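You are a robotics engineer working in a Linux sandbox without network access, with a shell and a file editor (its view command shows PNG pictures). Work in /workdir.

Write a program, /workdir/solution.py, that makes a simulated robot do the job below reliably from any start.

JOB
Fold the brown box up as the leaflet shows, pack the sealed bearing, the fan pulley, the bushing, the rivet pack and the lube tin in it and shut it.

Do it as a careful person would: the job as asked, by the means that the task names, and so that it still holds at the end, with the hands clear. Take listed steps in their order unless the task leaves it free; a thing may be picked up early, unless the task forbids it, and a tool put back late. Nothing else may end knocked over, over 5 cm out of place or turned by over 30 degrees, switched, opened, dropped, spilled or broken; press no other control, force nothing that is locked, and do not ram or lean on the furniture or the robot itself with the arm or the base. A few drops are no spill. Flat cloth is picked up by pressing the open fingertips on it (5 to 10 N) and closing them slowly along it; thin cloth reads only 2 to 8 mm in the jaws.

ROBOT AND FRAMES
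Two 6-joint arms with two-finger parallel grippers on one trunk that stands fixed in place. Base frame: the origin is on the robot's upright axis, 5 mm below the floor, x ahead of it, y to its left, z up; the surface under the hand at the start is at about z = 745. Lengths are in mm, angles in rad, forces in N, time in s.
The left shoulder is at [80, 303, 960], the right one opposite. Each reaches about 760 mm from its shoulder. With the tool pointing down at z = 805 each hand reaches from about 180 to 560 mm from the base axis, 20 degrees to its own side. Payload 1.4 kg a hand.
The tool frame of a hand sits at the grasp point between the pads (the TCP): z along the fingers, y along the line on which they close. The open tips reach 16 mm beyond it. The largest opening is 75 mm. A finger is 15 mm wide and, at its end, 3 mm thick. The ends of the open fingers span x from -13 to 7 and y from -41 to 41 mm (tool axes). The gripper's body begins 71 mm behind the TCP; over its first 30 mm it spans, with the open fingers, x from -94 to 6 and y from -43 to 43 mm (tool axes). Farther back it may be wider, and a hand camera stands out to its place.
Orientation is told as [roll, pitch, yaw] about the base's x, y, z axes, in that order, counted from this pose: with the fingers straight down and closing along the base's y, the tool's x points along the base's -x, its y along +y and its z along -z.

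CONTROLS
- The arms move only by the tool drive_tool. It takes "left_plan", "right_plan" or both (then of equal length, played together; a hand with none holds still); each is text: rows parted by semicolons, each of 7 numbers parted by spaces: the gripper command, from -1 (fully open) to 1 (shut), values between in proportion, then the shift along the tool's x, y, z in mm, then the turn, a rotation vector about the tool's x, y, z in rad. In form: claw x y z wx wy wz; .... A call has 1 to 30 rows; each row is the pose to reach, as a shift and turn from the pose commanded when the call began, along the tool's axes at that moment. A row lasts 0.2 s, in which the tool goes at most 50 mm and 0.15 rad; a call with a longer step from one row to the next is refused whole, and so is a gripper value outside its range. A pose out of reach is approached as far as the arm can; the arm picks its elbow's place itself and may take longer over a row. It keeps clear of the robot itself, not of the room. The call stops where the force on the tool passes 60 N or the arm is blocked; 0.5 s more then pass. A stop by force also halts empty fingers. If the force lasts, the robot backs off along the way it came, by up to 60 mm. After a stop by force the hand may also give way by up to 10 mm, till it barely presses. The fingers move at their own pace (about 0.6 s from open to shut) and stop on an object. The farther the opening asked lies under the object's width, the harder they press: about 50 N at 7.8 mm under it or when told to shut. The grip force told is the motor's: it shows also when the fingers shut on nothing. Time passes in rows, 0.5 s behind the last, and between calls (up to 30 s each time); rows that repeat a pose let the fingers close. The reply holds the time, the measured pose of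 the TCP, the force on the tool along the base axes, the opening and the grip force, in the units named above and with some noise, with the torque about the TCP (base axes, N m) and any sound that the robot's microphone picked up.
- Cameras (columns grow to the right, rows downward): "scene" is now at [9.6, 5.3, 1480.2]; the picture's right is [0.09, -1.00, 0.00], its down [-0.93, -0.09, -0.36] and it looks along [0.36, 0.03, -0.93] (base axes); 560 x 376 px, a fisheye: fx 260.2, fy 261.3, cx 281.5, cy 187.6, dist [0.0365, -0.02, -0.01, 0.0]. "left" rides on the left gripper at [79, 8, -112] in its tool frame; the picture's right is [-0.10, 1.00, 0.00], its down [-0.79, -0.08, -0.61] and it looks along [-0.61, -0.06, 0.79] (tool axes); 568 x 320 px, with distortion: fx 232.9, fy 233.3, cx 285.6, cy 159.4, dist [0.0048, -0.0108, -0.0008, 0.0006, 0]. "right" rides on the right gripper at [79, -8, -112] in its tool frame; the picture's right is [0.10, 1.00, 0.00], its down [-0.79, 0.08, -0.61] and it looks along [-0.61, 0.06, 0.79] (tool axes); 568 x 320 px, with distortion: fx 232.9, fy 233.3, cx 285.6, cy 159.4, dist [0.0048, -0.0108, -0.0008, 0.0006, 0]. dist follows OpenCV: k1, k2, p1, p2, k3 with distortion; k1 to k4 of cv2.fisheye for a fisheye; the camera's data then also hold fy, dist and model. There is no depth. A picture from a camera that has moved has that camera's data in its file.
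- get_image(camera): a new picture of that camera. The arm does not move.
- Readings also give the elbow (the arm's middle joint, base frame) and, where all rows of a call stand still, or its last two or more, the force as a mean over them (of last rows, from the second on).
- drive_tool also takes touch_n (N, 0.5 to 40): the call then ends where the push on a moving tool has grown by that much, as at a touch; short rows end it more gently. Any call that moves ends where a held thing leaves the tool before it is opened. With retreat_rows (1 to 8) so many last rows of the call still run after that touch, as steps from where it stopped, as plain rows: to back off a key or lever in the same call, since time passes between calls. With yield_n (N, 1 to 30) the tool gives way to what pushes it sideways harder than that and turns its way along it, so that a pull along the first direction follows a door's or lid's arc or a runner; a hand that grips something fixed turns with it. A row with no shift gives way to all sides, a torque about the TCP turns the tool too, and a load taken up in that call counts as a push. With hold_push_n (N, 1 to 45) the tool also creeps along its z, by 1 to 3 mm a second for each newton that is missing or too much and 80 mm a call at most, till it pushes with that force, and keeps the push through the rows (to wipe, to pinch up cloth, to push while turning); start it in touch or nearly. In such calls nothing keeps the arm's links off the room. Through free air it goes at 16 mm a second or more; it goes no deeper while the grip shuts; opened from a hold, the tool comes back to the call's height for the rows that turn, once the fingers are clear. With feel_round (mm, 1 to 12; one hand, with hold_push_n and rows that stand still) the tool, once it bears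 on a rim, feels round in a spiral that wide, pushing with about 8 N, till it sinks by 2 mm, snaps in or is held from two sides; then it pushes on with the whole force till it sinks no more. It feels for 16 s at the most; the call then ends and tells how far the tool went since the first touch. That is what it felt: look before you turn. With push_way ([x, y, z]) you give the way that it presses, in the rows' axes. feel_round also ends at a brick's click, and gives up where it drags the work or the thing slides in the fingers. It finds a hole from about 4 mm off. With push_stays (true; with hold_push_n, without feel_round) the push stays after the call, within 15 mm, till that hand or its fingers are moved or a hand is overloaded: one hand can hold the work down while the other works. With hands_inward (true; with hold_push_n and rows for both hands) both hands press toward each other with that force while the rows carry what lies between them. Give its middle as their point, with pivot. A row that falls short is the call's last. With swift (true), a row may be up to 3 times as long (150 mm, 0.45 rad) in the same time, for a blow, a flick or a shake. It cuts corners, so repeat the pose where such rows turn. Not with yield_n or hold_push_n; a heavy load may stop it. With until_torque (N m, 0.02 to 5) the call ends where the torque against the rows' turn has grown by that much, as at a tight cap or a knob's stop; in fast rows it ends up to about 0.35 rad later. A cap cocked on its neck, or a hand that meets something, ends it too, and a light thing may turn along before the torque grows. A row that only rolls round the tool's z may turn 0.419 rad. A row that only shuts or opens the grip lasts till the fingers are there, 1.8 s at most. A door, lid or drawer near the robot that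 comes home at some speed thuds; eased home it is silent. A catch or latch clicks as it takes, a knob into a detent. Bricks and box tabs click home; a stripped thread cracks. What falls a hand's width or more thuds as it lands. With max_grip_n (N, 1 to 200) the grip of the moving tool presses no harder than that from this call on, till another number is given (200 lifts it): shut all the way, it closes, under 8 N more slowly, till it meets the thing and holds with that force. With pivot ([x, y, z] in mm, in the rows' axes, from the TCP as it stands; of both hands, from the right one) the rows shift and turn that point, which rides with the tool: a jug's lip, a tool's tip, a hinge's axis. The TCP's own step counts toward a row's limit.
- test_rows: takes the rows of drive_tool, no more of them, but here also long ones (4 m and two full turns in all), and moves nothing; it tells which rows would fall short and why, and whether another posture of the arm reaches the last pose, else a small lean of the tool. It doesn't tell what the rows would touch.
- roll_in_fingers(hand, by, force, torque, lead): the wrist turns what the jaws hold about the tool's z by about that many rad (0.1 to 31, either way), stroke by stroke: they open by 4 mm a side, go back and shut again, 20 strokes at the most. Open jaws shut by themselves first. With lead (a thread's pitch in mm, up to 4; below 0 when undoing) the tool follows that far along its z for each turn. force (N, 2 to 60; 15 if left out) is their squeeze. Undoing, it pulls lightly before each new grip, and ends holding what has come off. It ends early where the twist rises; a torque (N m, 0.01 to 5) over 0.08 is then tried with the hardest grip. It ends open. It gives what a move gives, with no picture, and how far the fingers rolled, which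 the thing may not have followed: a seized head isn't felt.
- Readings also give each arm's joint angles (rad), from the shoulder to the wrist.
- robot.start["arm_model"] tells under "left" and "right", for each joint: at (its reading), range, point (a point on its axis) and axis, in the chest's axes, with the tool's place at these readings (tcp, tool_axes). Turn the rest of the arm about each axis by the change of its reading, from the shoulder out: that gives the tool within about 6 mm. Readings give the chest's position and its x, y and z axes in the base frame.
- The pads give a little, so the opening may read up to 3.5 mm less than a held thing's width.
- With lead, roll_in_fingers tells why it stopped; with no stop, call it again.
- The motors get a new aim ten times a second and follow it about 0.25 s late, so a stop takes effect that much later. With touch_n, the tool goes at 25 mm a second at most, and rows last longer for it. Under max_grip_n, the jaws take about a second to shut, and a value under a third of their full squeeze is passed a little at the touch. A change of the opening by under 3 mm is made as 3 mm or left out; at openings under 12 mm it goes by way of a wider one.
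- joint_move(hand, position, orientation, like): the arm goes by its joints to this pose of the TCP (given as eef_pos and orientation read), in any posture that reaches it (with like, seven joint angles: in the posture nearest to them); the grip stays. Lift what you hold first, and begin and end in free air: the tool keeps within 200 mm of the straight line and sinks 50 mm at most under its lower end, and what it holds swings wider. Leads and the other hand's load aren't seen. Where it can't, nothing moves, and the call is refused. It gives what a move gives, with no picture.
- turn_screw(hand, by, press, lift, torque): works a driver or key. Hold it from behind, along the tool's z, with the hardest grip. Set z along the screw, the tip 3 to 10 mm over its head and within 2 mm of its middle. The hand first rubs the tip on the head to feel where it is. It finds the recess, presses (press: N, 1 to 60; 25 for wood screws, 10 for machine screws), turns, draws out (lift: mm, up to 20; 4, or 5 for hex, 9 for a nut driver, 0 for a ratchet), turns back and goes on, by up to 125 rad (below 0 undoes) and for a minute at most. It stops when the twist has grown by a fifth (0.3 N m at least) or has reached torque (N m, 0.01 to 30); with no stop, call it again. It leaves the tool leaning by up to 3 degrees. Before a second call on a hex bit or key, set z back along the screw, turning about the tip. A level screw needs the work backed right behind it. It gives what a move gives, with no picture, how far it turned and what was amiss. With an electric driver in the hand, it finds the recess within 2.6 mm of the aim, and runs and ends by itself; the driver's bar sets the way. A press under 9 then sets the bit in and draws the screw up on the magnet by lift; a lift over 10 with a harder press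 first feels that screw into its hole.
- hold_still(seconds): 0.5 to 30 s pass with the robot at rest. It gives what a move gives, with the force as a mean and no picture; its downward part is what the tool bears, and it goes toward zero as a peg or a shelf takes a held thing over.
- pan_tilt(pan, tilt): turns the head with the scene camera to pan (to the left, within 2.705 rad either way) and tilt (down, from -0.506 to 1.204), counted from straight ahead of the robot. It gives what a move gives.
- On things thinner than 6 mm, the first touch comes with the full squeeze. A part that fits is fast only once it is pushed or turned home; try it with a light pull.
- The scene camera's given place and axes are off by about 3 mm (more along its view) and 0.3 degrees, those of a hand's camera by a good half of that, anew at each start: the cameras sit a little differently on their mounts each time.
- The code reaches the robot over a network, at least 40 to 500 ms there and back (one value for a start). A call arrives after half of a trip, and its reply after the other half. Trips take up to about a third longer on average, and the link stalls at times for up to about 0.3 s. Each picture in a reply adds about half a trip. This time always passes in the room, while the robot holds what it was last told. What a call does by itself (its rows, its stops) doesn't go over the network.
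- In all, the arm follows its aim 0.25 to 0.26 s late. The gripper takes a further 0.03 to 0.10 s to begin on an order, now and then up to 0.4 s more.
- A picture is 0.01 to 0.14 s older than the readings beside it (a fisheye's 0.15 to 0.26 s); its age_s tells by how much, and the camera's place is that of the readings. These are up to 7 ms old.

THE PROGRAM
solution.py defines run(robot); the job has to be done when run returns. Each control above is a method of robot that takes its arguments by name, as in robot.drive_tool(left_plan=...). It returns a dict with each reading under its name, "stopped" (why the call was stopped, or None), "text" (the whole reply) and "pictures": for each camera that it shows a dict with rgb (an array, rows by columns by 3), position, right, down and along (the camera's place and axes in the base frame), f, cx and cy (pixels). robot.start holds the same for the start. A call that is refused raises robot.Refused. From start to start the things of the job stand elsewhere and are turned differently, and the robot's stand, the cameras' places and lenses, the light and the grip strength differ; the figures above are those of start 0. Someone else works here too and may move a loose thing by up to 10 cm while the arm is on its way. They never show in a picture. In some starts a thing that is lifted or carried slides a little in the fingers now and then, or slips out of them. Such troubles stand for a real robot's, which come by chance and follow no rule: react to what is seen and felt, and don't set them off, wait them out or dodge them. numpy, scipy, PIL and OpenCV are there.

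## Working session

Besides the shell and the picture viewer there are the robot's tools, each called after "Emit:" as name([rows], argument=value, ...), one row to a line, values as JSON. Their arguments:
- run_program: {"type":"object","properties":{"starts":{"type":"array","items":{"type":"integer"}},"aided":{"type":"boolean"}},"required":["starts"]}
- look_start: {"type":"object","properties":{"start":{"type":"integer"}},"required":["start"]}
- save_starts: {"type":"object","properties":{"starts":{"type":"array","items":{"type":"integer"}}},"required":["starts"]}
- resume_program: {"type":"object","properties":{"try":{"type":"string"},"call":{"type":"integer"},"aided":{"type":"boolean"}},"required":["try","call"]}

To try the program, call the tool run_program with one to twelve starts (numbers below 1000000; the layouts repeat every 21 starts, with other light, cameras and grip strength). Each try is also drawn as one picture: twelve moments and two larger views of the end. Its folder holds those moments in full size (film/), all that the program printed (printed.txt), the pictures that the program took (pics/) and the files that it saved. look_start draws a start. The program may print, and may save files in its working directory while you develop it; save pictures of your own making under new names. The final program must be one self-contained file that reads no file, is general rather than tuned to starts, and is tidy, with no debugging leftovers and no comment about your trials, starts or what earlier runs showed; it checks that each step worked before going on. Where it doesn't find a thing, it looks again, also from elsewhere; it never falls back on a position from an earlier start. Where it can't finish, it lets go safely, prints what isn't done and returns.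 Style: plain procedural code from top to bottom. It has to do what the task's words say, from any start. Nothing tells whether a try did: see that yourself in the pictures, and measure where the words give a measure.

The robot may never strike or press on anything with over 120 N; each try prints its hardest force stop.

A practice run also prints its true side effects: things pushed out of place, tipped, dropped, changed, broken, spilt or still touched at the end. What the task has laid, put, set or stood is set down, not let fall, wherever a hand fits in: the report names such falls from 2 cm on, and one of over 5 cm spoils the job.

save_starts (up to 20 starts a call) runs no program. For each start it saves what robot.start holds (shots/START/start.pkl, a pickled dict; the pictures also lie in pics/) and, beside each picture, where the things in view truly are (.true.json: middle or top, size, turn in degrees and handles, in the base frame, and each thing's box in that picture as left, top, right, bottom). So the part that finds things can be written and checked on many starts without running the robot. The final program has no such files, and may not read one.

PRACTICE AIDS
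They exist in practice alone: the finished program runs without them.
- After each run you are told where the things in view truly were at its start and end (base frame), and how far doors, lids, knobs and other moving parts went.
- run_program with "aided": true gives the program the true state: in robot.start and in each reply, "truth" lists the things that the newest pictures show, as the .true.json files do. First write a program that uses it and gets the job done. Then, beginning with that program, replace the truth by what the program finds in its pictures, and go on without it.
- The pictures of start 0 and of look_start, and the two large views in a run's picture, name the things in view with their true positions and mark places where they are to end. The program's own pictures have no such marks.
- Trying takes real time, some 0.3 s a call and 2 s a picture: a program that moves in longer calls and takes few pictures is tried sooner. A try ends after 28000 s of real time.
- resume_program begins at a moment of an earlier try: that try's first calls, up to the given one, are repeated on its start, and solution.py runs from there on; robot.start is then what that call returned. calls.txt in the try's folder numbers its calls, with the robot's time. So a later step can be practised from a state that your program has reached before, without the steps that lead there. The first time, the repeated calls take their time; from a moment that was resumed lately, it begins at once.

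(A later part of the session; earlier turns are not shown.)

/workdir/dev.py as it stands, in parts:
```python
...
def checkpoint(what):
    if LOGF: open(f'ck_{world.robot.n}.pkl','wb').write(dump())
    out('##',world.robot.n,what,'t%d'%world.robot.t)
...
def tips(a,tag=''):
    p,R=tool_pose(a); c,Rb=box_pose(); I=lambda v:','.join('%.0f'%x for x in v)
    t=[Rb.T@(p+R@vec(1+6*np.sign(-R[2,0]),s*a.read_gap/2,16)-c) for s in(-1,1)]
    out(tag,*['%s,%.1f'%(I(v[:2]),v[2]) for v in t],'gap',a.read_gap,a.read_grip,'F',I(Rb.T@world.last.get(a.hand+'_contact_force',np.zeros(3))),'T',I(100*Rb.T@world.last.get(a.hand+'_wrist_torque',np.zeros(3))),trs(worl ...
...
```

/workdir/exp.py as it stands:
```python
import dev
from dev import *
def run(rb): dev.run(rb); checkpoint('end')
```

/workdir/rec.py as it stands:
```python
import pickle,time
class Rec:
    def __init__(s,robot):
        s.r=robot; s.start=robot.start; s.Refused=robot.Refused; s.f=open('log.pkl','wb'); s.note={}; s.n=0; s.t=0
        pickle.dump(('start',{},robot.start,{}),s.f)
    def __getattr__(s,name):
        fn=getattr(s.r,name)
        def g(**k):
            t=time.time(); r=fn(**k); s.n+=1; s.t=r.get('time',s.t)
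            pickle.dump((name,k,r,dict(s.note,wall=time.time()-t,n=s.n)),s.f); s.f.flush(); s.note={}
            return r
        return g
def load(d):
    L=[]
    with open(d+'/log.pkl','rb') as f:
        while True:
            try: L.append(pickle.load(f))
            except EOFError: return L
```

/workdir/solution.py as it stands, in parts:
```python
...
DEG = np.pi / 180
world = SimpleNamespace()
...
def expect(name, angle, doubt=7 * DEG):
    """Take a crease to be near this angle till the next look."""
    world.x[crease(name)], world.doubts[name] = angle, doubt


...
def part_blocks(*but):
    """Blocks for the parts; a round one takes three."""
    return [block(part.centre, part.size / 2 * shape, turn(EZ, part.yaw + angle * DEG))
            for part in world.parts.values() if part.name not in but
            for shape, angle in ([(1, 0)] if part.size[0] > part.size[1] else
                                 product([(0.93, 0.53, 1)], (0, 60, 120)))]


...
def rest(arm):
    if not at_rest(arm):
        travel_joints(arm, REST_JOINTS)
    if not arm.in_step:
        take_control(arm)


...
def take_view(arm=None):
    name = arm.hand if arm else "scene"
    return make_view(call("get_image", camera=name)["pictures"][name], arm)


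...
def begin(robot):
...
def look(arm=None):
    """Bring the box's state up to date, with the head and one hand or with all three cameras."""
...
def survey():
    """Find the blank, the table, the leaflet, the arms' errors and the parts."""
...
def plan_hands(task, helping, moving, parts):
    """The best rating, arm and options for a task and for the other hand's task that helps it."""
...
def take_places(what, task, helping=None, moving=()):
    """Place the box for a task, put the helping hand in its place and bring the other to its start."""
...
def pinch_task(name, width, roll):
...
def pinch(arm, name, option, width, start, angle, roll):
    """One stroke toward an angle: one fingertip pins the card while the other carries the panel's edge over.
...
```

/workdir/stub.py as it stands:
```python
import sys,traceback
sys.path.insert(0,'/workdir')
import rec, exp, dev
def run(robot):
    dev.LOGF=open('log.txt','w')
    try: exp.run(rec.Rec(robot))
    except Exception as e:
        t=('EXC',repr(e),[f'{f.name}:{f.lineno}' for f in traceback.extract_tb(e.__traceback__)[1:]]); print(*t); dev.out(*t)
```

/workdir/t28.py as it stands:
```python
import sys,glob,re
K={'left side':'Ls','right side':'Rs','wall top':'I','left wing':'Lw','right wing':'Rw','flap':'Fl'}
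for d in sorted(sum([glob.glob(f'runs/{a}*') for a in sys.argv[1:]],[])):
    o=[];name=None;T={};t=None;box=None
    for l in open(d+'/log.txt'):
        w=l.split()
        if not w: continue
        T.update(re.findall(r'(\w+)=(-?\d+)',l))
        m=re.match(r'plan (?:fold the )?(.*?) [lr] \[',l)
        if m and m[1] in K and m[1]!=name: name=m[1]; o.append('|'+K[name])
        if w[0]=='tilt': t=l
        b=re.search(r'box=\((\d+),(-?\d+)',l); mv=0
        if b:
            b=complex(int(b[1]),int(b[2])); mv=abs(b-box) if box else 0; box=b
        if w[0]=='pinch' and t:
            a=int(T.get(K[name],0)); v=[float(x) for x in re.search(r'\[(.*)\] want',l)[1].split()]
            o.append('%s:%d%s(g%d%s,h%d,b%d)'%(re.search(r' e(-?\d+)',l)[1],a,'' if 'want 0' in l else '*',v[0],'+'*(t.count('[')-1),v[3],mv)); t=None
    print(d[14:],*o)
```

```bash
cd /workdir && cat src/g_find.py | sed -n 95,242p
```

```text
                   if all(clearance(arm, REST_JOINTS, 75.0, [wall]) > 20 for arm in world.arms)]


# ---------------------------------------------------------------- finding the parts

TABLE_COLOUR, CARD_COLOUR = (105, 120, 140), (150, 115, 75)
# The parts, each with the least score of a match.
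PARTS = {"sealed bearing": 0.5, "fan pulley": 0.58, "bushing": 0.58, "rivet pack": 0.52, "lube tin": 0.56}


def part_face(name, size, side, *layers, doubt=0.0):
    """A way for a part to lie: its size, its sides' colour, and the (width, colour, height) shapes on its top."""
    return SimpleNamespace(name=name, size=vec(*size), side=side, layers=list(layers), doubt=doubt)


STEEL, RED, DARK_RED = (190, 182, 175), (175, 65, 60), (120, 40, 38)
FACES = [
    part_face("sealed bearing", (52, 52, 16), (118, 118, 122),
              (52, STEEL, 0), (40, (60, 55, 55), 0), (29, STEEL, 0), (19, (62, 64, 70), 0)),
    part_face("fan pulley", (56, 56, 16), (42, 40, 44),
              (56, (54, 50, 50), 0), (29, (28, 27, 28), 0), (29, (59, 56, 57), 6), (11, (14, 13, 14), 6)),
    part_face("bushing", (38, 38, 17), (92, 70, 38), (38, (160, 115, 60), 0), (20, (45, 35, 25), 0)),
    part_face("rivet pack", (62, 40, 21), DARK_RED, ((62, 40), RED, 0), ((49, 26), (203, 201, 202), 0)),
    part_face("rivet pack", (62, 40, 21), DARK_RED, ((62, 40), RED, 0), doubt=0.1),
    part_face("rivet pack", (62, 22, 39), DARK_RED, ((62, 22), RED, 0), doubt=0.1),
    part_face("lube tin", (50, 50, 20), (55, 78, 115), (50, (100, 128, 172), 0), ((37, 19), (195, 193, 203), 0))]


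def features(colour):
    """Brightness and two hues, in which light and colour cast are mere offsets."""
    return np.float32(np.log(colour) @ vec((0.17, 1, 0.7), (0.17, 0, -1.4), (0.17, -1, 0.7)))


def edge_field(image, step):
    """The direction of the edges in a picture of features, whichever side is the brighter."""
    along, across = np.gradient(image, step, axis=(0, 1))
    total = dot(along, along) + dot(across, across) + 0.035 ** 2
    return np.dstack([dot(along, along) - dot(across, across), 2 * dot(along, across)]) / total[..., None]


def likeness(image, pattern, area):
    """For each pixel: 1 if the image round it equals the pattern but for an offset, and 0 if it is unrelated."""
    weights, pattern = area / area.sum(), pattern - pattern[area].mean(0)
    mean, own = correlate(image, weights), dot(pattern, pattern)[area].mean()
    spread = correlate(dot(image, image), weights) - dot(mean, mean)
    return 2 * sum(correlate(image[..., k], weights * pattern[..., k]) for k in range(image.shape[2])) / (spread + own)


def part_pattern(face, yaw, scale, step, slant, ground):
    """How a part looks at the level of its top, seen at a slant, and which pixels belong to it."""
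    size, side, layers = face.size, face.side, face.layers
    grid = level_grid(0, size[0] / 2 + 16 + size[2] * norm(slant), step)[..., :2]
    image, nearest = np.zeros(grid.shape[:2] + (3,)) + ground, np.inf
    for shape, colour, height in [(layers[0][0], side, -share * size[2]) for share in (1, 0.66, 0.33)] + layers:
        points = (grid + height * slant) @ turn(EZ, yaw)[:2, :2] / scale
        outside = norm(points) - shape / 2 if np.isscalar(shape) else (np.abs(points) - vec(*shape) / 2).max(-1)
        image += np.clip(0.5 - outside / step, 0, 1)[..., None] * (colour - image)
        nearest = np.minimum(nearest, outside)
    return features(cv2.GaussianBlur(image, (0, 0), 1.2)), nearest < 8


def match_part(view, face, grid, yaws, scales, slant, ground):
    """For each point of a grid, how well a part fits there, and the yaw and scale at which it does."""
    step, pixels = norm(grid[0, 1] - grid[0, 0]), project(view, grid)
    image, hidden = features(sample(view.colour, pixels, 4)), sample(view.hidden, pixels, 1)
    edges, options, scores = edge_field(image, step), list(product(yaws, scales)), []
    for yaw, scale in options:
        pattern, area = part_pattern(face, yaw, scale, step, slant, ground)
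        scores.append((likeness(image, pattern, area) + likeness(edges, edge_field(pattern, step), area)) / 2)
    return np.max(scores, 0) * (correlate(hidden, area / area.sum()) < 0.3), vec(*options)[np.argmax(scores, 0)]


def yaws_of(face, count):
    return [0.0] if np.isscalar(face.layers[-1][0]) else np.arange(count) * np.pi / count


def find_face(view, face, near, reach, ground, taken):
    size = face.size
    top, camera = near + size[2] * EZ, camera_pose(view, world.x)[0]
    fine = np.clip(0.7 * norm(camera - top) / view.picture["f"], 1, 2.5)
    yaws, scales = yaws_of(face, 9), [1]
    for step, half in ((2.5, reach), (fine, 5)):
        slant = np.clip((camera - top)[:2] / (camera - near)[2], -1.5, 1.5)
        grid = level_grid(top, half + 65, step)
        scores, options = match_part(view, face, grid, yaws, scales, slant, ground)
        for place in taken:
            scores *= norm(grid - place) > 27
        best = np.unravel_index(np.argmax(scores - (norm(grid - top) > half)), scores.shape)
        top, (yaw, scale) = grid[best], options[best]
        yaws, scales = yaw + vec(-12, -6, 0, 6, 12) * DEG if len(yaws) > 1 else yaws, (0.93, 1, 1.07)
    return SimpleNamespace(name=face.name, centre=top - size[2] / 2 * EZ, size=size * [scale, scale, 1], yaw=yaw,
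                           score=scores[best] - face.doubt)


def find_part(view, name, near, reach, ground=TABLE_COLOUR, taken=()):
    """The best fit of a part that stands within reach of a point, other than at the places taken."""
    return max((find_face(view, face, near, reach, ground, taken) for face in FACES if face.name == name),
               key=lambda match: match.score)


def places_but(*names):
    return [part.centre for part in world.parts.values() if part.name not in names]


def least_score(match):
    """How well a match has to fit to be believed."""
    known, least = world.parts.get(match.name), PARTS[match.name]
    if known:
        least += 0.2 * (norm(match.centre - known.centre) > 130)
    elif in_box(match.centre) and world.tray_ready:
        least = 0.48
    return least + 0.12 * sum(mistake.name == match.name and norm(match.centre - mistake.centre) < 30
                              for mistake in world.mistakes)


def scan_table(view, names):
    """The credible matches of these parts all over the table, away from the other parts."""
    grid = level_grid(vec(480, 0, table_height() + 18), vec(440, 900), 3)
    free = (off_table(grid) < 20) & (sample(covered(view, world.leaflet), project(view, grid)) == 0)
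    matches = []
    for name in names:
        scores = free * np.max([match_part(view, face, grid, yaws_of(face, 4), [1], np.zeros(2), TABLE_COLOUR)[0]
                                - face.doubt for face in FACES if face.name == name], 0)
        for _ in range(3):
            spot = grid.reshape(-1, 3)[scores.argmax()]
            if scores.max() > 0.3:
                matches.append(find_part(view, name, spot - 18 * EZ, 14))
            scores *= norm(grid - spot) > 35
        if name not in world.parts and world.tray_ready:
            matches.append(find_part(view, name, box_point(0, 0, CARD / 2), 110, CARD_COLOUR, places_but(name)))
    return [match for match in matches if match.score > least_score(match)
            and all(norm(match.centre - place) > 30 for place in places_but(*names))]


def best_set(matches):
    """The best choice among these matches in which no part and no place occurs twice."""
    if not matches:
        return []
    first = max(matches, key=lambda match: match.score)
    shared = [(match.name == first.name) + int(norm(match.centre - first.centre) < 30) for match in matches]
    beside, instead = ([match for match, count in zip(matches, shared) if count < most] for most in (1, 2))
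    return max([first] + best_set(beside), best_set(instead), key=lambda choice: sum(match.score for match in choice))


def note_parts(matches):
    for part in matches:
        if part.name not in world.parts or norm(part.centre - world.parts[part.name].centre) > 12: log("saw", part.name, part.centre[:2].round(), "%.2f" % part.score)  # DEV
        world.parts[part.name] = part
```

```bash
cd /workdir && sed -n 1,94p src/g_find.py; grep -n "table_warmth" src/*.py; ./py mont.py 121_start230 814 818 822 826 836 847 850 854 864 867 875 881
```

```text
# ---------------------------------------------------------------- finding the blank and the furniture

def level_grid(middle, half, step):
    """Points of a level rectangle, with x along the rows."""
    counts = np.ceil(np.broadcast_to(half, 2) / step)
    x, y = np.meshgrid(*[step * np.arange(-n, n + 1) for n in counts], indexing="ij")
    return middle + np.stack([x, y, 0 * x], -1)


def correlate(image, kernel):
    return cv2.filter2D(np.float32(image), -1, np.float32(kernel), borderType=cv2.BORDER_CONSTANT)


def best_match(grid, evidence, pattern, yaws):
    """The score, place and yaw at which a square pattern, drawn at the grid's scale, fits best."""
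    found, size = [], len(pattern)
    for yaw in yaws:
        turning = cv2.getRotationMatrix2D((size // 2, size // 2), yaw / DEG, 1)
        score = correlate(evidence, cv2.warpAffine(np.float32(pattern), turning, (size, size)))
        found.append((score.max() / np.abs(pattern).sum(), grid.reshape(-1, 3)[score.argmax()], yaw))
    return max(found, key=lambda item: item[0])


def on_blank(points):
    """Which of these points of the box frame lie over the flat blank."""
    inside = np.zeros(points.shape[:-1], bool)
    for item in PANELS.values():
        outward = cross(np.roll(item.outline, -1, 0) - item.outline, EZ)
        inside |= (points @ outward.T <= dot(item.outline, outward)).all(-1)
    return inside


def room_map(views):
    """The table's level as the head sees it: a grid, its warmth and redness, and where these are known."""
    grid = level_grid(vec(550, 0, world.x[BOX][2]), vec(550, 1100), 4)
    total = sum(sample(np.dstack([view.warmth, view.colour[..., 0], 1 + 0 * view.warmth])
                       * ((view.hidden == 0) & (view.colour.max(-1) > 8))[..., None], project(view, grid))
                for view in views)
    warmth, red, _ = np.moveaxis(total / np.maximum(total[..., 2:], 0.5), -1, 0)
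    return grid, warmth, red, total[..., 2] > 0.5


def find_blank(grid, warmth, _, seen):
    shape = np.float32(on_blank(level_grid(80 * EY, 330, 4)))
    evidence = card_votes(warmth) * seen
    score, middle, yaw = best_match(grid, evidence, shape - cv2.GaussianBlur(shape, (0, 0), 3),
                                    np.arange(-90, 270, 2) * DEG)
    log("blank %.2f" % score)  # DEV
    if score > 0.38:
        world.x[BOX] = *(middle - 80 * blend(EY, -EX, yaw)), yaw
    return score > 0.38


def best_span(positions, votes):
    """The total, the start and the end of the stretch of positions that has the most votes."""
    totals, edges = np.histogram(positions, np.arange(-1600, 1600, 8), weights=votes)
    totals = np.r_[0, np.cumsum(totals - 0.5)]
    end = np.argmax(totals - np.minimum.accumulate(totals))
    start = np.argmin(totals[:end + 1])
    return totals[end] - totals[start], edges[start], edges[end]


def find_furniture(grid, warmth, red, seen):
    """Find the table by the colour around the blank, and the leaflet that stands on it."""
    origin, R = box_pose()
    light = red / np.median(red[seen & (np.abs(warmth) < 0.03)])
    bare = (warmth < 0.07) & (light > 0.33) & (light < 1.4) | on_blank((grid - origin) @ R)
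    pale = ~bare & (light > 1)

    x, y, _ = np.moveaxis(level_grid(0, 260, 4), -1, 0)
    pattern = (np.abs(y) < 210) * (x >= 0) * (x < 70) * 2.0 - (np.abs(y) < 250) * (x > -24) * (x < 70)
    score, foot, yaw = best_match(grid, (1.0 * pale - bare) * seen, pattern - pattern.sum() / np.abs(pattern).sum()
                                  * np.abs(pattern), np.arange(-70, 71, 2) * DEG)
    R = turn(EZ, yaw)
    world.leaflet = [block(foot + R @ vec(87, 0, 125), (153, 222, 3), R @ turn(EY, -55 * DEG)),
                     block(foot + R @ vec(140, 0, 50), (70, 215, 50), R)] if score > 0.65 else []

    front = seen & ~(pale & (np.abs((grid - foot) @ R[:, 1]) < 300) & ((grid - foot) @ R[:, 0] > -10))
    points, votes, fits = grid[front], np.where(bare[front], 1.0, -1.0), []
    for yaw in np.arange(-60, 61) * DEG:
        x, y, _ = (points @ turn(EZ, yaw)).T
        middle = origin @ turn(EZ, yaw)
        _, right, left = best_span(y, votes * (np.abs(x - middle[0]) < 150))
        _, near, far = best_span(x, votes * (y > right) * (y < left))
        total, right, left = best_span(y, votes * (x > near) * (x < far))
        fits.append((total * (left - right > far - near), yaw, near, far, right, left))
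    _, yaw, near, far, right, left = max(fits)
    near += 12                                  # the head also sees the face of the near edge
    log("leaflet %.2f" % score, foot[:2], "table", round(yaw / DEG), near, far - near, right, left - right)  # DEV
    R = turn(EZ, yaw)
    world.table = block(R @ vec((near + far) / 2, (right + left) / 2, table_height()),
                        ((far - near) / 2, (left - right) / 2, 0.1), R)
    walls = [block(R @ vec(500, end, 1000), (1500, 200, 1000), R) for end in (right - 210, left + 210)]
    world.walls = [wall for wall in walls
src/f_see.py:37:        camera.table_warmth = np.median(bare[bare < np.percentile(bare, 10) + 0.08])
src/f_see.py:38:    view.warmth -= camera.table_warmth
src/f_see.py:269:    world.table, world.table_warmth = block((600, 0, table_height()), (300, 500, 0.1)), -0.1
src/f_see.py:271:        picture, arm.table_warmth = robot.start["pictures"][arm.hand], -0.1
```

View /workdir/v/a.png

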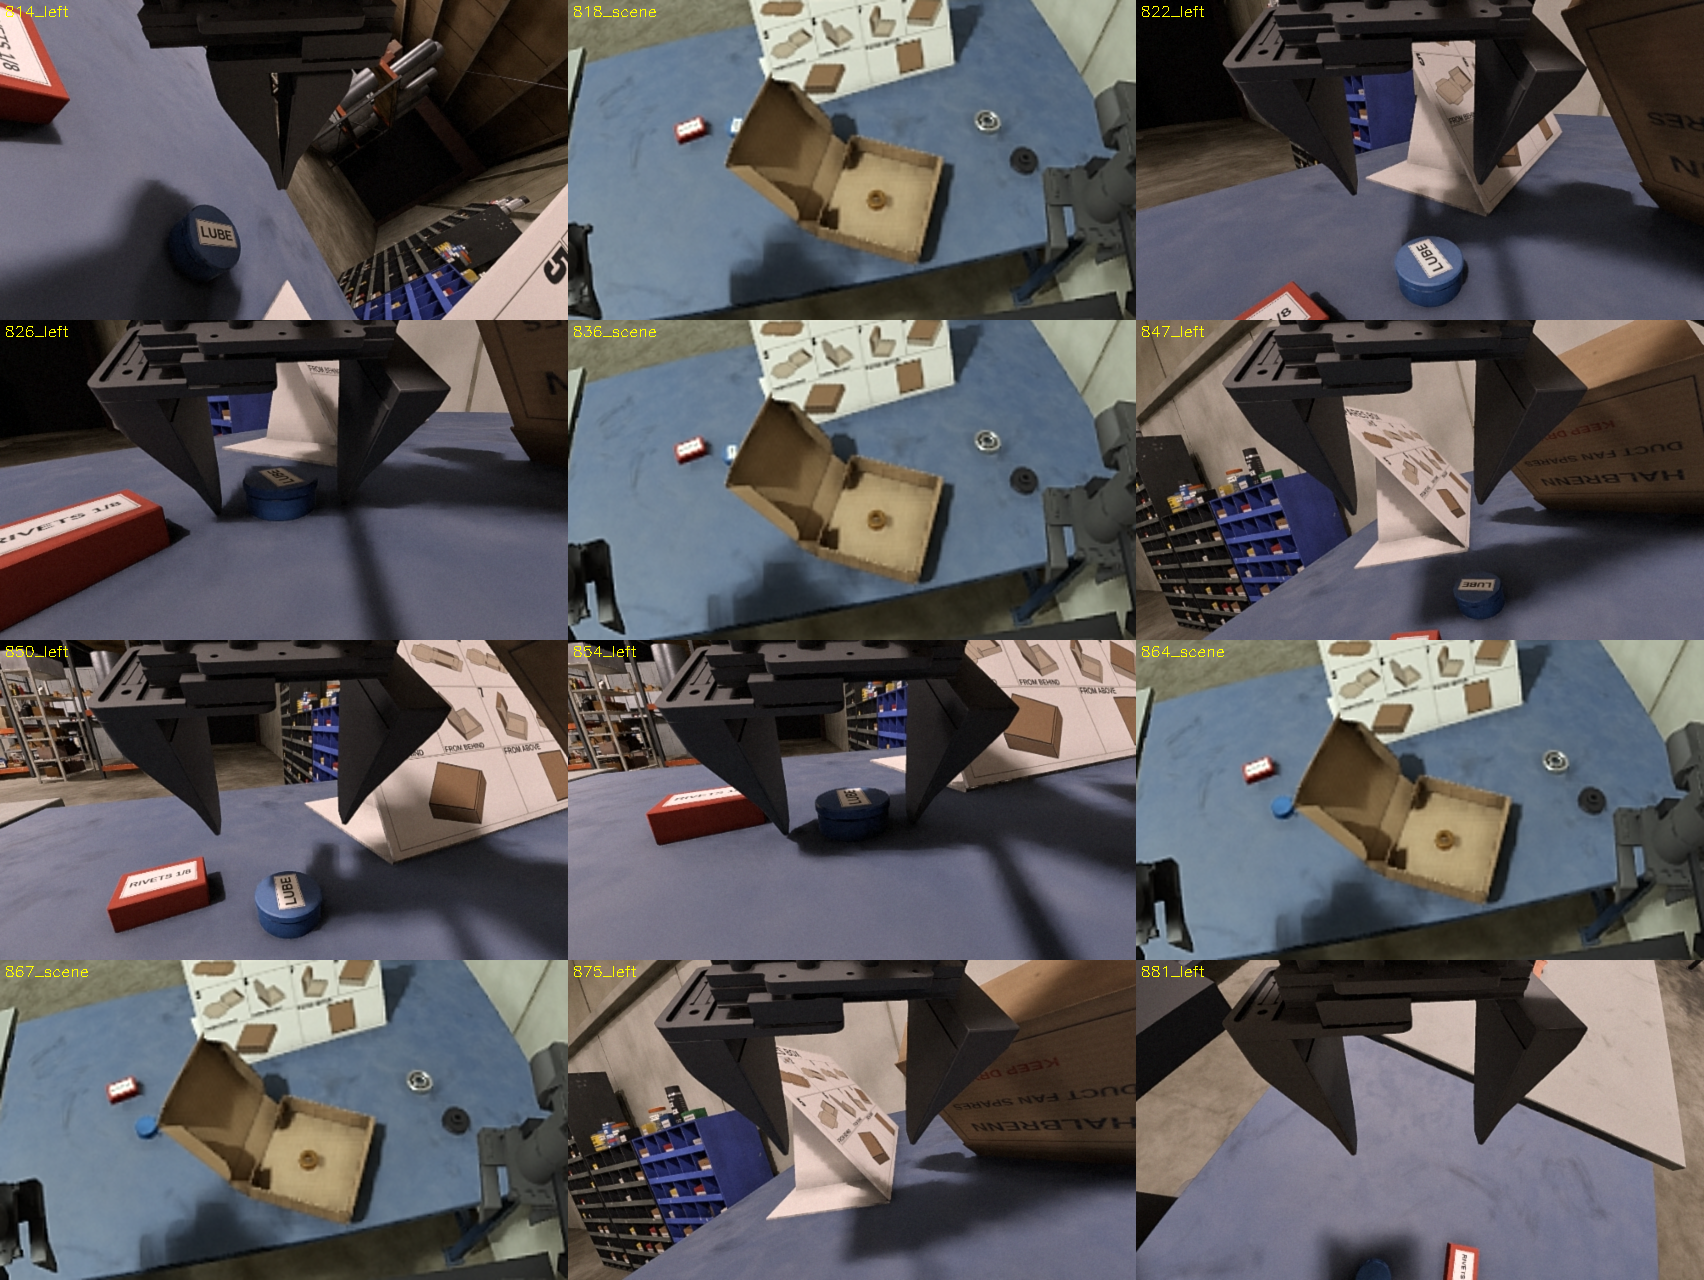

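```bash
cd /workdir && ls runs/121_start213/pics/*.png | sed 's/.*\///;s/.png//;s/_scene/s/;s/_left/l/;s/_right/r/' | sort -n | tr '\n' ' '; ./py t28.py 120 119 | cut -c1-420; cat exp_edge.py
```

```text
000l 000r 000s 008s 012s 014s 016l 019l 021l 024l 026l 029l 031l 034l 038r 041r 043r 046r 049r 051r 054r 056r 059s 062s 066s 067r 100s 101r 127s 128r 130s 131l 132r 134s 135r 163s 164r 166s 167l 168r 170s 171r 195s 196r 222s 223r 244s 245r 265s 266r 268s 269l 270r 272s 273r 298s 299r 323s 324r 349s 350r 379s 380r 382s 383l 384r 386s 387r 413s 414r 439s 440r 459s 460r 479s 480r 482s 483l 484r 486s 487r 510s 511r 534s 535r 558s 559r 582s 583r 585s 586l 587r 589s 590r 612s 613r 629s 630r 654s 655r 671s 672r 674s 675l 676r 678s 679r 696s 697r 720s 721r 737s 738r 760s 761r 763s 764l 765r 767r 771r 779r 782r 786r 794r 797r 802r 811r 814s 815r 822s 823l 824r 826s 827r 852s 853r 877s 878r 897s 898r 916s 917r 919s 920l 921r 923s 924r 942s 943r 961s 962r 978s 979r 981s 982l 983r 85
115 |Rs 5:14(g62,h-11,b0) 8:52*(g62,h-10,b8) |Ls 11:11(g62,h-1,b55) 11:44*(g62,h-3,b10) 11:56*(g61,h-8,b7) |I 11:32*(g62,h8,b32) |Lw 11:49*(g65,h-5,b209) |Rw 11:44*(g65+,h-12,b49) |Fl 11:47*(g63+,h-12,b0)
121 |Ls 5:38*(g61,h-13,b0) 8:52*(g62,h-14,b0) 11:65*(g63,h-16,b0) |Rs 11:8(g67,h-8,b107) 11:45*(g65,h-13,b0) |I 11:13(g63,h-3,b14) |Lw 11:13(g62,h-12,b87) 11:54*(g59+,h-18,b0) |Rw 11:16(g64,h-12,b1) 11:67*(g65+,h-13,b3) |Fl 11:45*(g64,h-17,b0)
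127 |Rs 5:37*(g61+,h-14,b0) 8:52*(g61+,h-15,b0) |Ls 11:7(g66,h-9,b143) 11:43*(g64,h-8,b6) |I 11:6(g65,h8,b20) 11:45*(g66,h-4,b8) |Lw 11:46*(g66,h-13,b25) |Rw 11:16(g63+,h-13,b0) 11:56*(g58,h-14,b3) |Fl 11:46*(g62,h-12,b0)
88 |Rs 5:38*(g56+,h-20,b0) 8:52*(g63,h-20,b0) |Ls 11:4(g57,h-7,b65) 11:43*(g64,h-16,b0) 11:55*(g60,h-20,b0) |I 11:4(g63,h3,b14) 11:14(g60+,h1,b22) 11:53*(g60,h-15,b0) |Lw 11:7(g64,h-7,b34) 11:45*(g57+,h-18,b0) 11:62*(g58,h-20,b5) |Rw 11:13(g68,h-4,b83) 11:60*(g63+,h-16,b0) |Fl 11:52*(g68,h-11,b0)
90 |Ls 5:11(g65,h-13,b0) 8:51*(g67,h-13,b0) |Rs 11:4(g65,h-2,b170) 11:4(g59,h-3,b10) 11:8(g60,h-2,b18) 11:8(g61,h3,b18) 11:37*(g58,h3,b19) 11:37(g66,h3,b47) 11:48*(g60,h1,b21) |I 11:14(g63,h8,b29) 11:55*(g59,h7,b29) |Lw 11:5(g64,h-3,b41) 11:46*(g63,h-7,b7) |Rw 11:5(g65,h-3,b4) 11:5(g67,h-1,b0) 11:44*(g62,h-4,b10) 11:58*(g64,h-4,b13) |Fl 11:44*(g63,h-9,b8)
92 |Ls 5:40*(g69,h-3,b0) 5:55*(g65,h-4,b11) |Rs 5:39*(g68,h-5,b93) 5:56*(g68,h-6,b9) |I 5:42*(g64,h-6,b9) |Lw 5:42*(g64,h-10,b5) 8:57*(g59+,h-9,b7) |Rw 11:45*(g63,h-11,b47) 11:61*(g63,h-10,b11) |Fl 11:45*(g63,h-4,b8)
93 |Ls 5:36*(g59,h-19,b0) 8:48*(g62,h-15,b15) 11:62(g63,h-3,b18) |Rs 11:8(g65,h-7,b117) 11:42*(g64,h-7,b13) 11:51*(g61,h-2,b17) |I 11:32*(g62,h22,b92) 9:48*(g61,h10,b16) |Lw 9:14(g65,h-10,b80) 9:64*(g67,h-10,b0) |Rw 9:7(g65,h-3,b51) 9:51*(g64,h-10,b4) 9:91(g63,h-12,b5) |Fl 9:49*(g69,h-13,b0)
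95 |Ls 5:17(g72,h0,b0) 5:62*(g69+,h-2,b0) |Rs 5:14(g69,h-2,b166) 5:46*(g60,h-3,b12) |I 5:4(g63,h13,b31) 5:16(g64,h-2,b13) |Lw 5:46*(g66,h-11,b3) |Rw 8:16(g69+,h-4,b9) 8:60*(g61++,h-6,b4) |Fl 8:44*(g64,h-6,b8)
96 |Ls 5:42*(g65,h-9,b0) 8:56*(g65,h-10,b5) |Rs 11:8(g64,h19,b164) 9:41*(g59,h7,b11) |I 9:31*(g64,h21,b45) |Lw 7:42*(g62,h-9,b99) 7:59*(g62,h-14,b6) |Rw 7:45*(g66,h-10,b119) |Fl 7:47*(g63+,h-14,b3)
97 |Ls 5:11(g63,h-8,b0) 8:46*(g60,h-12,b3) 11:57*(g61+,h-10,b7) |Rs 11:10(g64+,h-10,b198) 11:47*(g64,h-6,b6) |I 11:37*(g64,h-3,b16) |Lw 11:13(g62,h-9,b3) 11:59*(g69,h-9,b0) |Rw 11:48*(g69,h-5,b25) 11:66*(g65+,h-11,b5) |Fl 11:48*(g65,h-10,b0)
98 |Rs 5:6(g56,h-8,b0) 8:43*(g65,h-10,b3) |Ls 11:10(g67,h-5,b114) 11:49*(g64,h-7,b0) 11:67*(g69,h-6,b0) |I 11:15(g63,h-3,b19) |Lw 11:14(g69,h-8,b3) 11:61*(g66,h-11,b0) |Rw 11:14(g71+,h-5,b0) 11:68(g69,h-3,b4) 11:97(g58++,h5,b0) |Fl 11:47*(g64,h-15,b0)
99 |Rs 5:29*(g65,h63,b0) 3:42*(g63,h-3,b48) |Ls 3:35*(g64,h33,b115) 1:52*(g66,h-7,b22) |I 1:46*(g62,h-8,b5) |Lw 1:49*(g67,h-13,b4) |Rw -1:43*(g64,h-14,b8) |Fl -1:46*(g65,h-10,b5)
import dev,os
from dev import *
def run(rb):
    begin(rb); survey(); checkpoint('edge')
    dev.place_box=lambda *a,**k:0
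    for name,w,roll in (('left side',48,31),('right side',48,31),('wall top',53,42),('left wing',39,31),('right wing',39,31),('flap',40,31)):
        task=pinch_task(name,w,roll*DEG)
        if plan_hands(task,None,(),part_blocks())[0]<2.02: continue
        arm,option=take_places(name,task); strokes=world.strokes[name]
        for k in range(4):
            r=pinch(arm,name,option,w,0,140*DEG,roll*DEG)
            expect(name if roll<40 else 'inner wall',.4*max(strokes),15*DEG); look(arm)
            if r: break
        rest(arm)
```

View /workdir/runs/121_start213/film.png

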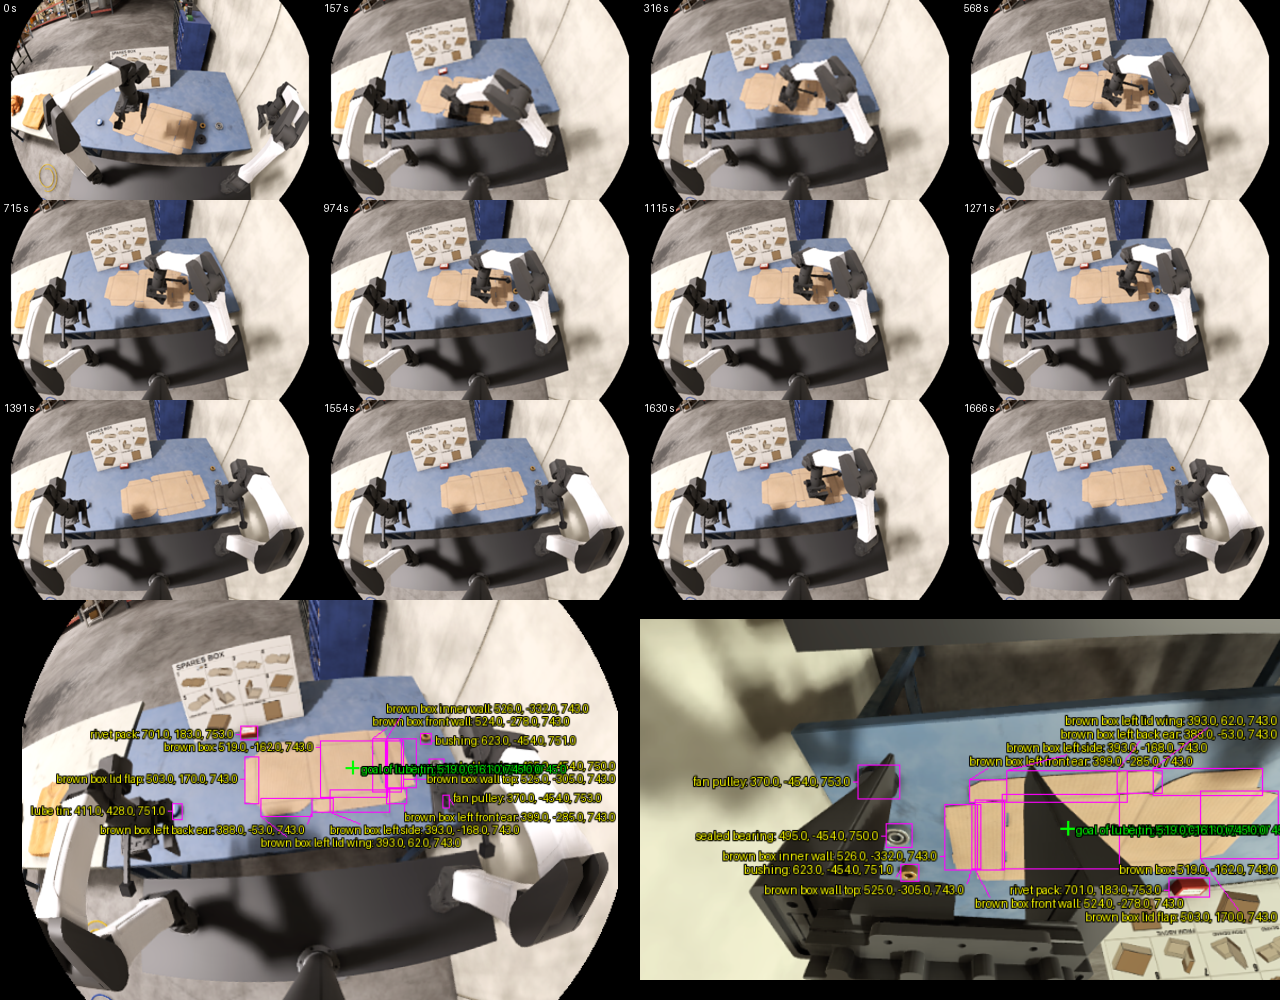

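```bash
cd /workdir && cat > exp_edge2.py <<'E'
import dev,os
from dev import *
def run(rb):
    begin(rb); survey(); checkpoint('edge')
    dev.place_box=lambda *a,**k:0
    for name,w,roll,n in (('left side',48,31,3),('left wing',39,31,2),('right side',48,31,2)):
        task=pinch_task(name,w,roll*DEG)
        if plan_hands(task,None,(),part_blocks())[0]<2.02: continue
        arm,option=take_places(name,task); strokes=world.strokes[name]
        for k in range(n):
            r=pinch(arm,name,option,w,0,140*DEG,roll*DEG)
            expect(name if roll<40 else 'inner wall',.4*max(strokes),15*DEG); look(arm)
            if r: break
        rest(arm)
_play=dev.play
def play2(arm,path,**o):
    if len(path)!=40: return _play(arm,path,**o)
    take_view(arm); tips(arm,'   s')
    o.pop('hold')
    for a,b in ((0,3),(3,6),(6,10),(10,16),(16,26),(26,40)):
        _play(arm,path[a:b],**o); tips(arm,'   r%d'%b)
        if b==6: take_view(arm)
dev.play=play2
E
cp exp_edge2.py exp.py; cp stub.py solution.py
```

```text
(no output)
```

Emit:
run_program(starts=[213], aided=true)

```text
start 213: the program ran to its end; ended at 251 s after 140 calls; force stops 0; side effects: none; picture: runs/122_start213/film.png
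truly, at the start (base frame, mm): brown box middle [429.0, 8.0, 743.0], turned -15.0 degrees; sealed bearing middle [442.0, -344.0, 750.0], turned 105.0 degrees; brown box inside top [429.0, 10.0, 745.0], turned -15.0 degrees; fan pulley middle [350.0, -216.0, 753.0], turned 54.0 degrees; bushing middle [439.0, -233.0, 751.0], turned -102.0 degrees; rivet pack middle [650.0, 190.0, 753.0], turned 104.0 degrees; lube tin middle [411.0, 428.0, 751.0], turned -175.0 degrees; brown box left back ear middle [336.0, 151.0, 743.0], turned to 0.0 degrees (shut 90.0, open 0.0); brown box left side middle [307.0, 40.0, 743.0], turned to 0.0 degrees (shut 90.0, open 0.0); brown box left lid wing middle [375.0, 259.0, 743.0], turned to 0.0 degrees (shut 90.0, open 0.0); brown box back wall middle [458.0, 120.0, 743.0], turned to 0.0 degrees (shut 90.0, open 0.0); brown box lid middle [486.0, 227.0, 743.0], turned to 0.0 degrees (shut 90.0, open 0.0); brown box left front ear middle [278.0, -74.0, 743.0], turned to 0.0 degrees (shut 90.0, open 0.0); brown box front wall middle [400.0, -104.0, 743.0], turned to -0.0 degrees (shut 90.0, open 0.0); brown box right back ear middle [579.0, 88.0, 743.0], turned to 0.0 degrees (shut 90.0, open 0.0); brown box wall top middle [393.0, -131.0, 743.0], turned to 0.0 degrees (shut 90.0, open 0.0)
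truly, at the end (base frame, mm): brown box middle [452.0, -5.0, 743.0], turned -12.0 degrees; sealed bearing middle [442.0, -344.0, 750.0], turned 105.0 degrees; brown box inside top [453.0, -3.0, 745.0], turned -12.0 degrees; fan pulley middle [350.0, -216.0, 753.0], turned 54.0 degrees; bushing middle [439.0, -233.0, 751.0], turned -102.0 degrees; rivet pack middle [680.0, 184.0, 753.0], turned 79.0 degrees; lube tin middle [411.0, 428.0, 751.0], turned -175.0 degrees; brown box left lid wing middle [388.0, 244.0, 743.0], turned to 0.0 degrees (shut 90.0, open 0.0); brown box left front ear middle [304.0, -92.0, 743.0], turned to 0.1 degrees (shut 90.0, open 0.0); brown box left back ear middle [354.0, 135.0, 743.0], turned to 0.1 degrees (shut 90.0, open 0.0); brown box inner wall middle [416.0, -171.0, 743.0], turned to -0.0 degrees (shut 90.0, open 0.0); brown box wall top middle [421.0, -144.0, 743.0], turned to -0.0 degrees (shut 90.0, open 0.0); brown box front wall middle [427.0, -118.0, 743.0], turned to 0.1 degrees (shut 90.0, open 0.0); brown box lid middle [501.0, 216.0, 743.0], turned to 0.0 degrees (shut 90.0, open 0.0); brown box lid flap middle [524.0, 320.0, 743.0], turned to 0.0 degrees (shut 90.0, open 0.0); brown box left side middle [329.0, 23.0, 743.0], turned to 0.1 degrees (shut 90.0, open 0.0)
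truly, parts that move: brown box left back ear turns from 90 (shut) to 0 (open) degrees: 0 at the start, 0 to 0.1 on the way, 0.1 at the end; brown box left side turns from 90 (shut) to 0 (open) degrees: 0 at the start, 0 to 10.7 on the way, 0.1 at the end; brown box left lid wing turns from 90 (shut) to 0 (open) degrees: 0 at the start, 0 to 0 on the way, 0 at the end; brown box back wall turns from 90 (shut) to 0 (open) degrees: 0 at the start, 0 to 0 on the way, -0 at the end; brown box lid turns from 90 (shut) to 0 (open) degrees: 0 at the start, 0 to 0 on the way, 0 at the end; brown box left front ear turns from 90 (shut) to 0 (open) degrees: 0 at the start, 0 to 0.1 on the way, 0.1 at the end; brown box front wall turns from 90 (shut) to 0 (open) degrees: -0 at the start, -0 to 0.1 on the way, 0.1 at the end; brown box right back ear turns from 90 (shut) to 0 (open) degrees: 0 at the start, 0 to 0 on the way, 0 at the end
```

```bash
cd /workdir && cp /tmp/solution_121.py solution.py; cat runs/122*/log.txt | cut -c1-220
```

```text
blank 0.59
leaflet 0.85 [730. 196.] table 3 268 716 -560 1248
cal [0.8 0.9 0.8 0.8 0.7 0.8 0.7 0.8]
cal [0.7 0.9 0.8 0.8 0.8 0.9 0.8 0.9]
leaflet 0.85 [726. 184.] table 3 268 708 -568 1240
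saw bushing [443. -228.] 0.90
saw fan pulley [354. -213.] 0.87
saw sealed bearing [446. -338.] 0.83
saw lube tin [414. 430.] 0.77
saw rivet pack [650. 194.] 0.76
## 50 edge t118
plan left side r [0.0,1.0,0.2] [] 0.39
L53 0.95 @431,11,-15 err2,3,3,0
tilt -1.4/7 -1.4/7....... [68.2 1.1 -0.1] -0.6/0....... -1.4/2 9.2
s -88,-0,-3.8 -155,-3,-5.1 gap 67.1 9.2 F 0,0,0 T 0,0,0 box=(425,4,743,-14,0)
r3 -75,-0,-4.9 -136,-4,-5.5 gap 61.4 8.6 F -6,-2,33 T -14,-104,-10 box=(442,2,743,-13,0)
r6 -70,-1,-4.8 -131,-4,-5.2 gap 61.4 8.5 F -5,-1,33 T -7,-106,-4 box=(448,1,743,-13,0)
r10 -62,-1,-4.9 -123,-4,-3.9 gap 60.6 12.6 F -6,-1,33 T -5,-107,-7 Ls=2 box=(455,0,743,-13,0)
r16 -55,-0,-5.0 -114,-4,-1.5 gap 59.5 13.3 F -5,-1,32 T -8,-104,-6 Ls=5 box=(464,-1,743,-12,0)
r26 -42,3,-4.7 -95,-1,3.1 gap 53.6 0.0 F -5,-4,32 T -4,-87,-10 Ls=0 box=(480,0,743,-11,0)
r40 -40,5,-3.1 -86,-1,13.0 gap 49.0 0.1 F -4,-5,32 T -12,-65,-10 
 pinch 5 2,19 e5 [67.1 49. 0.1 44.5] want 0 tip -40,5,-3 F -4,-5,32 
L87 0.94 Ls3(0) @441,6,-12
tilt -1.3/4 -1.3/4... [65.2 0.8 0.0] -1.0/-1..... -1.5/2 10.6
s -91,-0,-4.2 -155,-3,-5.5 gap 64.0 10.6 F 0,0,0 T 0,0,0 box=(436,4,743,-12,0)
r3 -88,-1,-4.4 -147,-4,-2.8 gap 59.1 9.5 F -5,-1,32 T -6,-106,-16 Ls=3 box=(443,3,743,-12,0)
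r6 -87,-2,-4.7 -146,-5,-1.0 gap 58.3 11.4 F -5,-1,32 T -6,-105,-15 Ls=6
r10 -81,-2,-4.4 -139,-5,0.9 gap 58.1 9.8 F -5,-1,32 T -6,-107,-8 Ls=8 box=(450,2,743,-12,0)
r16 -78,-3,-4.2 -131,-6,4.6 gap 53.8 0.1 F -4,-1,32 T -10,-81,-8 Ls=0 box=(454,1,743,-12,0)
r26 -77,-2,-3.2 -125,-5,11.1 gap 49.4 0.1 F -4,-1,32 T -10,-70,-6 
r40 -77,-1,-2.3 -116,-5,18.5 gap 44.6 0.0 F -3,-1,31 T -9,-45,-8 
 pinch 4,19 e3 [64. 44.6 0. 9.9] want 0 tip -77,-1,-2 F -3,-1,31 
L112 0.94 @447,1,-13
tilt -1.3/5 -1.3/5.... [66.3 0.9 -1.2] -0.5/-1...... -1.5/3 8.4
s -90,1,-4.2 -155,-2,-5.5 gap 65.0 8.4 F 0,0,0 T 0,0,0 box=(443,0,743,-13,0)
r3 -86,-1,-4.7 -149,-4,-3.0 gap 62.5 13.4 F -5,-1,31 T -10,-109,-17 Ls=4 box=(448,0,743,-12,0)
r6 -84,-1,-4.8 -145,-4,-1.2 gap 61.0 12.9 F -5,-0,32 T -8,-111,-10 Ls=6 box=(451,-1,743,-12,0)
r10 -81,-2,-4.4 -140,-5,1.0 gap 59.1 12.1 F -4,-1,32 T -7,-111,-11 Ls=8 box=(455,-2,743,-12,0)
r16 -75,-2,-4.4 -132,-5,3.5 gap 57.2 11.8 F -5,-1,32 T -8,-109,-9 Ls=11 box=(463,-3,743,-11,0)
r26 -75,-1,-3.2 -126,-4,11.9 gap 53.2 0.2 F -5,-2,32 T -10,-72,-11 Ls=0
r40 -75,-1,-2.5 -118,-5,19.9 gap 48.6 0.1 F -3,-2,32 T -13,-49,-5 
 pinch 2,19 e3 [65. 48.6 0.1 9.7] want 0 tip -75,-1,-2 F -3,-2,32 
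L139 0.94 @454,-2,-13
```

```bash
cd /workdir && ls runs/121_start214/pics/*.png | sed 's/.*\///;s/.png//;s/_scene/s/;s/_left/l/;s/_right/r/' | sort -n | tail -62 | tr '\n' ' '; ls runs/120_start88/ck_* | sed 's/.*ck_//' | sort -n | tail -12 | tr '\n' ' '; grep "##" runs/120_start88/log.txt | tail -9; tail -95 runs/121_start214/calls.txt | head -30 | tr '\n' ';'
```

```text
817l 818r 820r 824r 833s 834r 839s 840l 841r 843r 847r 856s 857r 866s 867r 868r 870s 871l 872r 874r 878r 887s 888r 894s 895r 896r 898s 899l 900r 902l 906s 907l 908r 909s 911s 914s 916l 918r 921l 924r 927l 930r 933l 936r 938l 940r 942s 943l 944r 945s 947s 950s 952l 954r 957l 960r 963l 966r 969l 972r 974l 976r 850.pkl 873.pkl 898.pkl 924.pkl 949.pkl 957.pkl 965.pkl 973.pkl 996.pkl 1004.pkl 1027.pkl 1065.pkl ## 924 pack the sealed bearing t1907
## 949 pack the lube tin t1959
## 957 pack the lube tin t1984
## 965 pack the lube tin t2008
## 973 pack the lube tin t2024
## 996 pack the rivet pack t2061
## 1004 pack the rivet pack t2085
## 1027 shut the lid t2124
## 1065 end t2196
848 2078.3 s drive_tool;849 2085.4 s drive_tool;850 2092.3 s drive_tool;851 2097.4 s drive_tool;852 2097.8 s get_image;853 2098.4 s get_image;854 2100.6 s drive_tool;855 2102.0 s drive_tool;856 2104.1 s drive_tool;857 2106.0 s drive_tool;858 2109.0 s drive_tool;859 2109.3 s get_image;860 2109.9 s get_image;861 2111.4 s get_image;862 2116.0 s drive_tool;863 2116.3 s get_image;864 2116.9 s get_image;865 2117.4 s get_image;866 2129.4 s drive_tool;867 2129.8 s get_image;868 2134.1 s drive_tool;869 2141.0 s drive_tool;870 2146.2 s drive_tool;871 2146.6 s get_image;872 2147.1 s get_image;873 2147.7 s get_image;874 2152.6 s get_image;875 2155.2 s drive_tool;876 2155.6 s get_image;877 2157.7 s drive_tool;
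```

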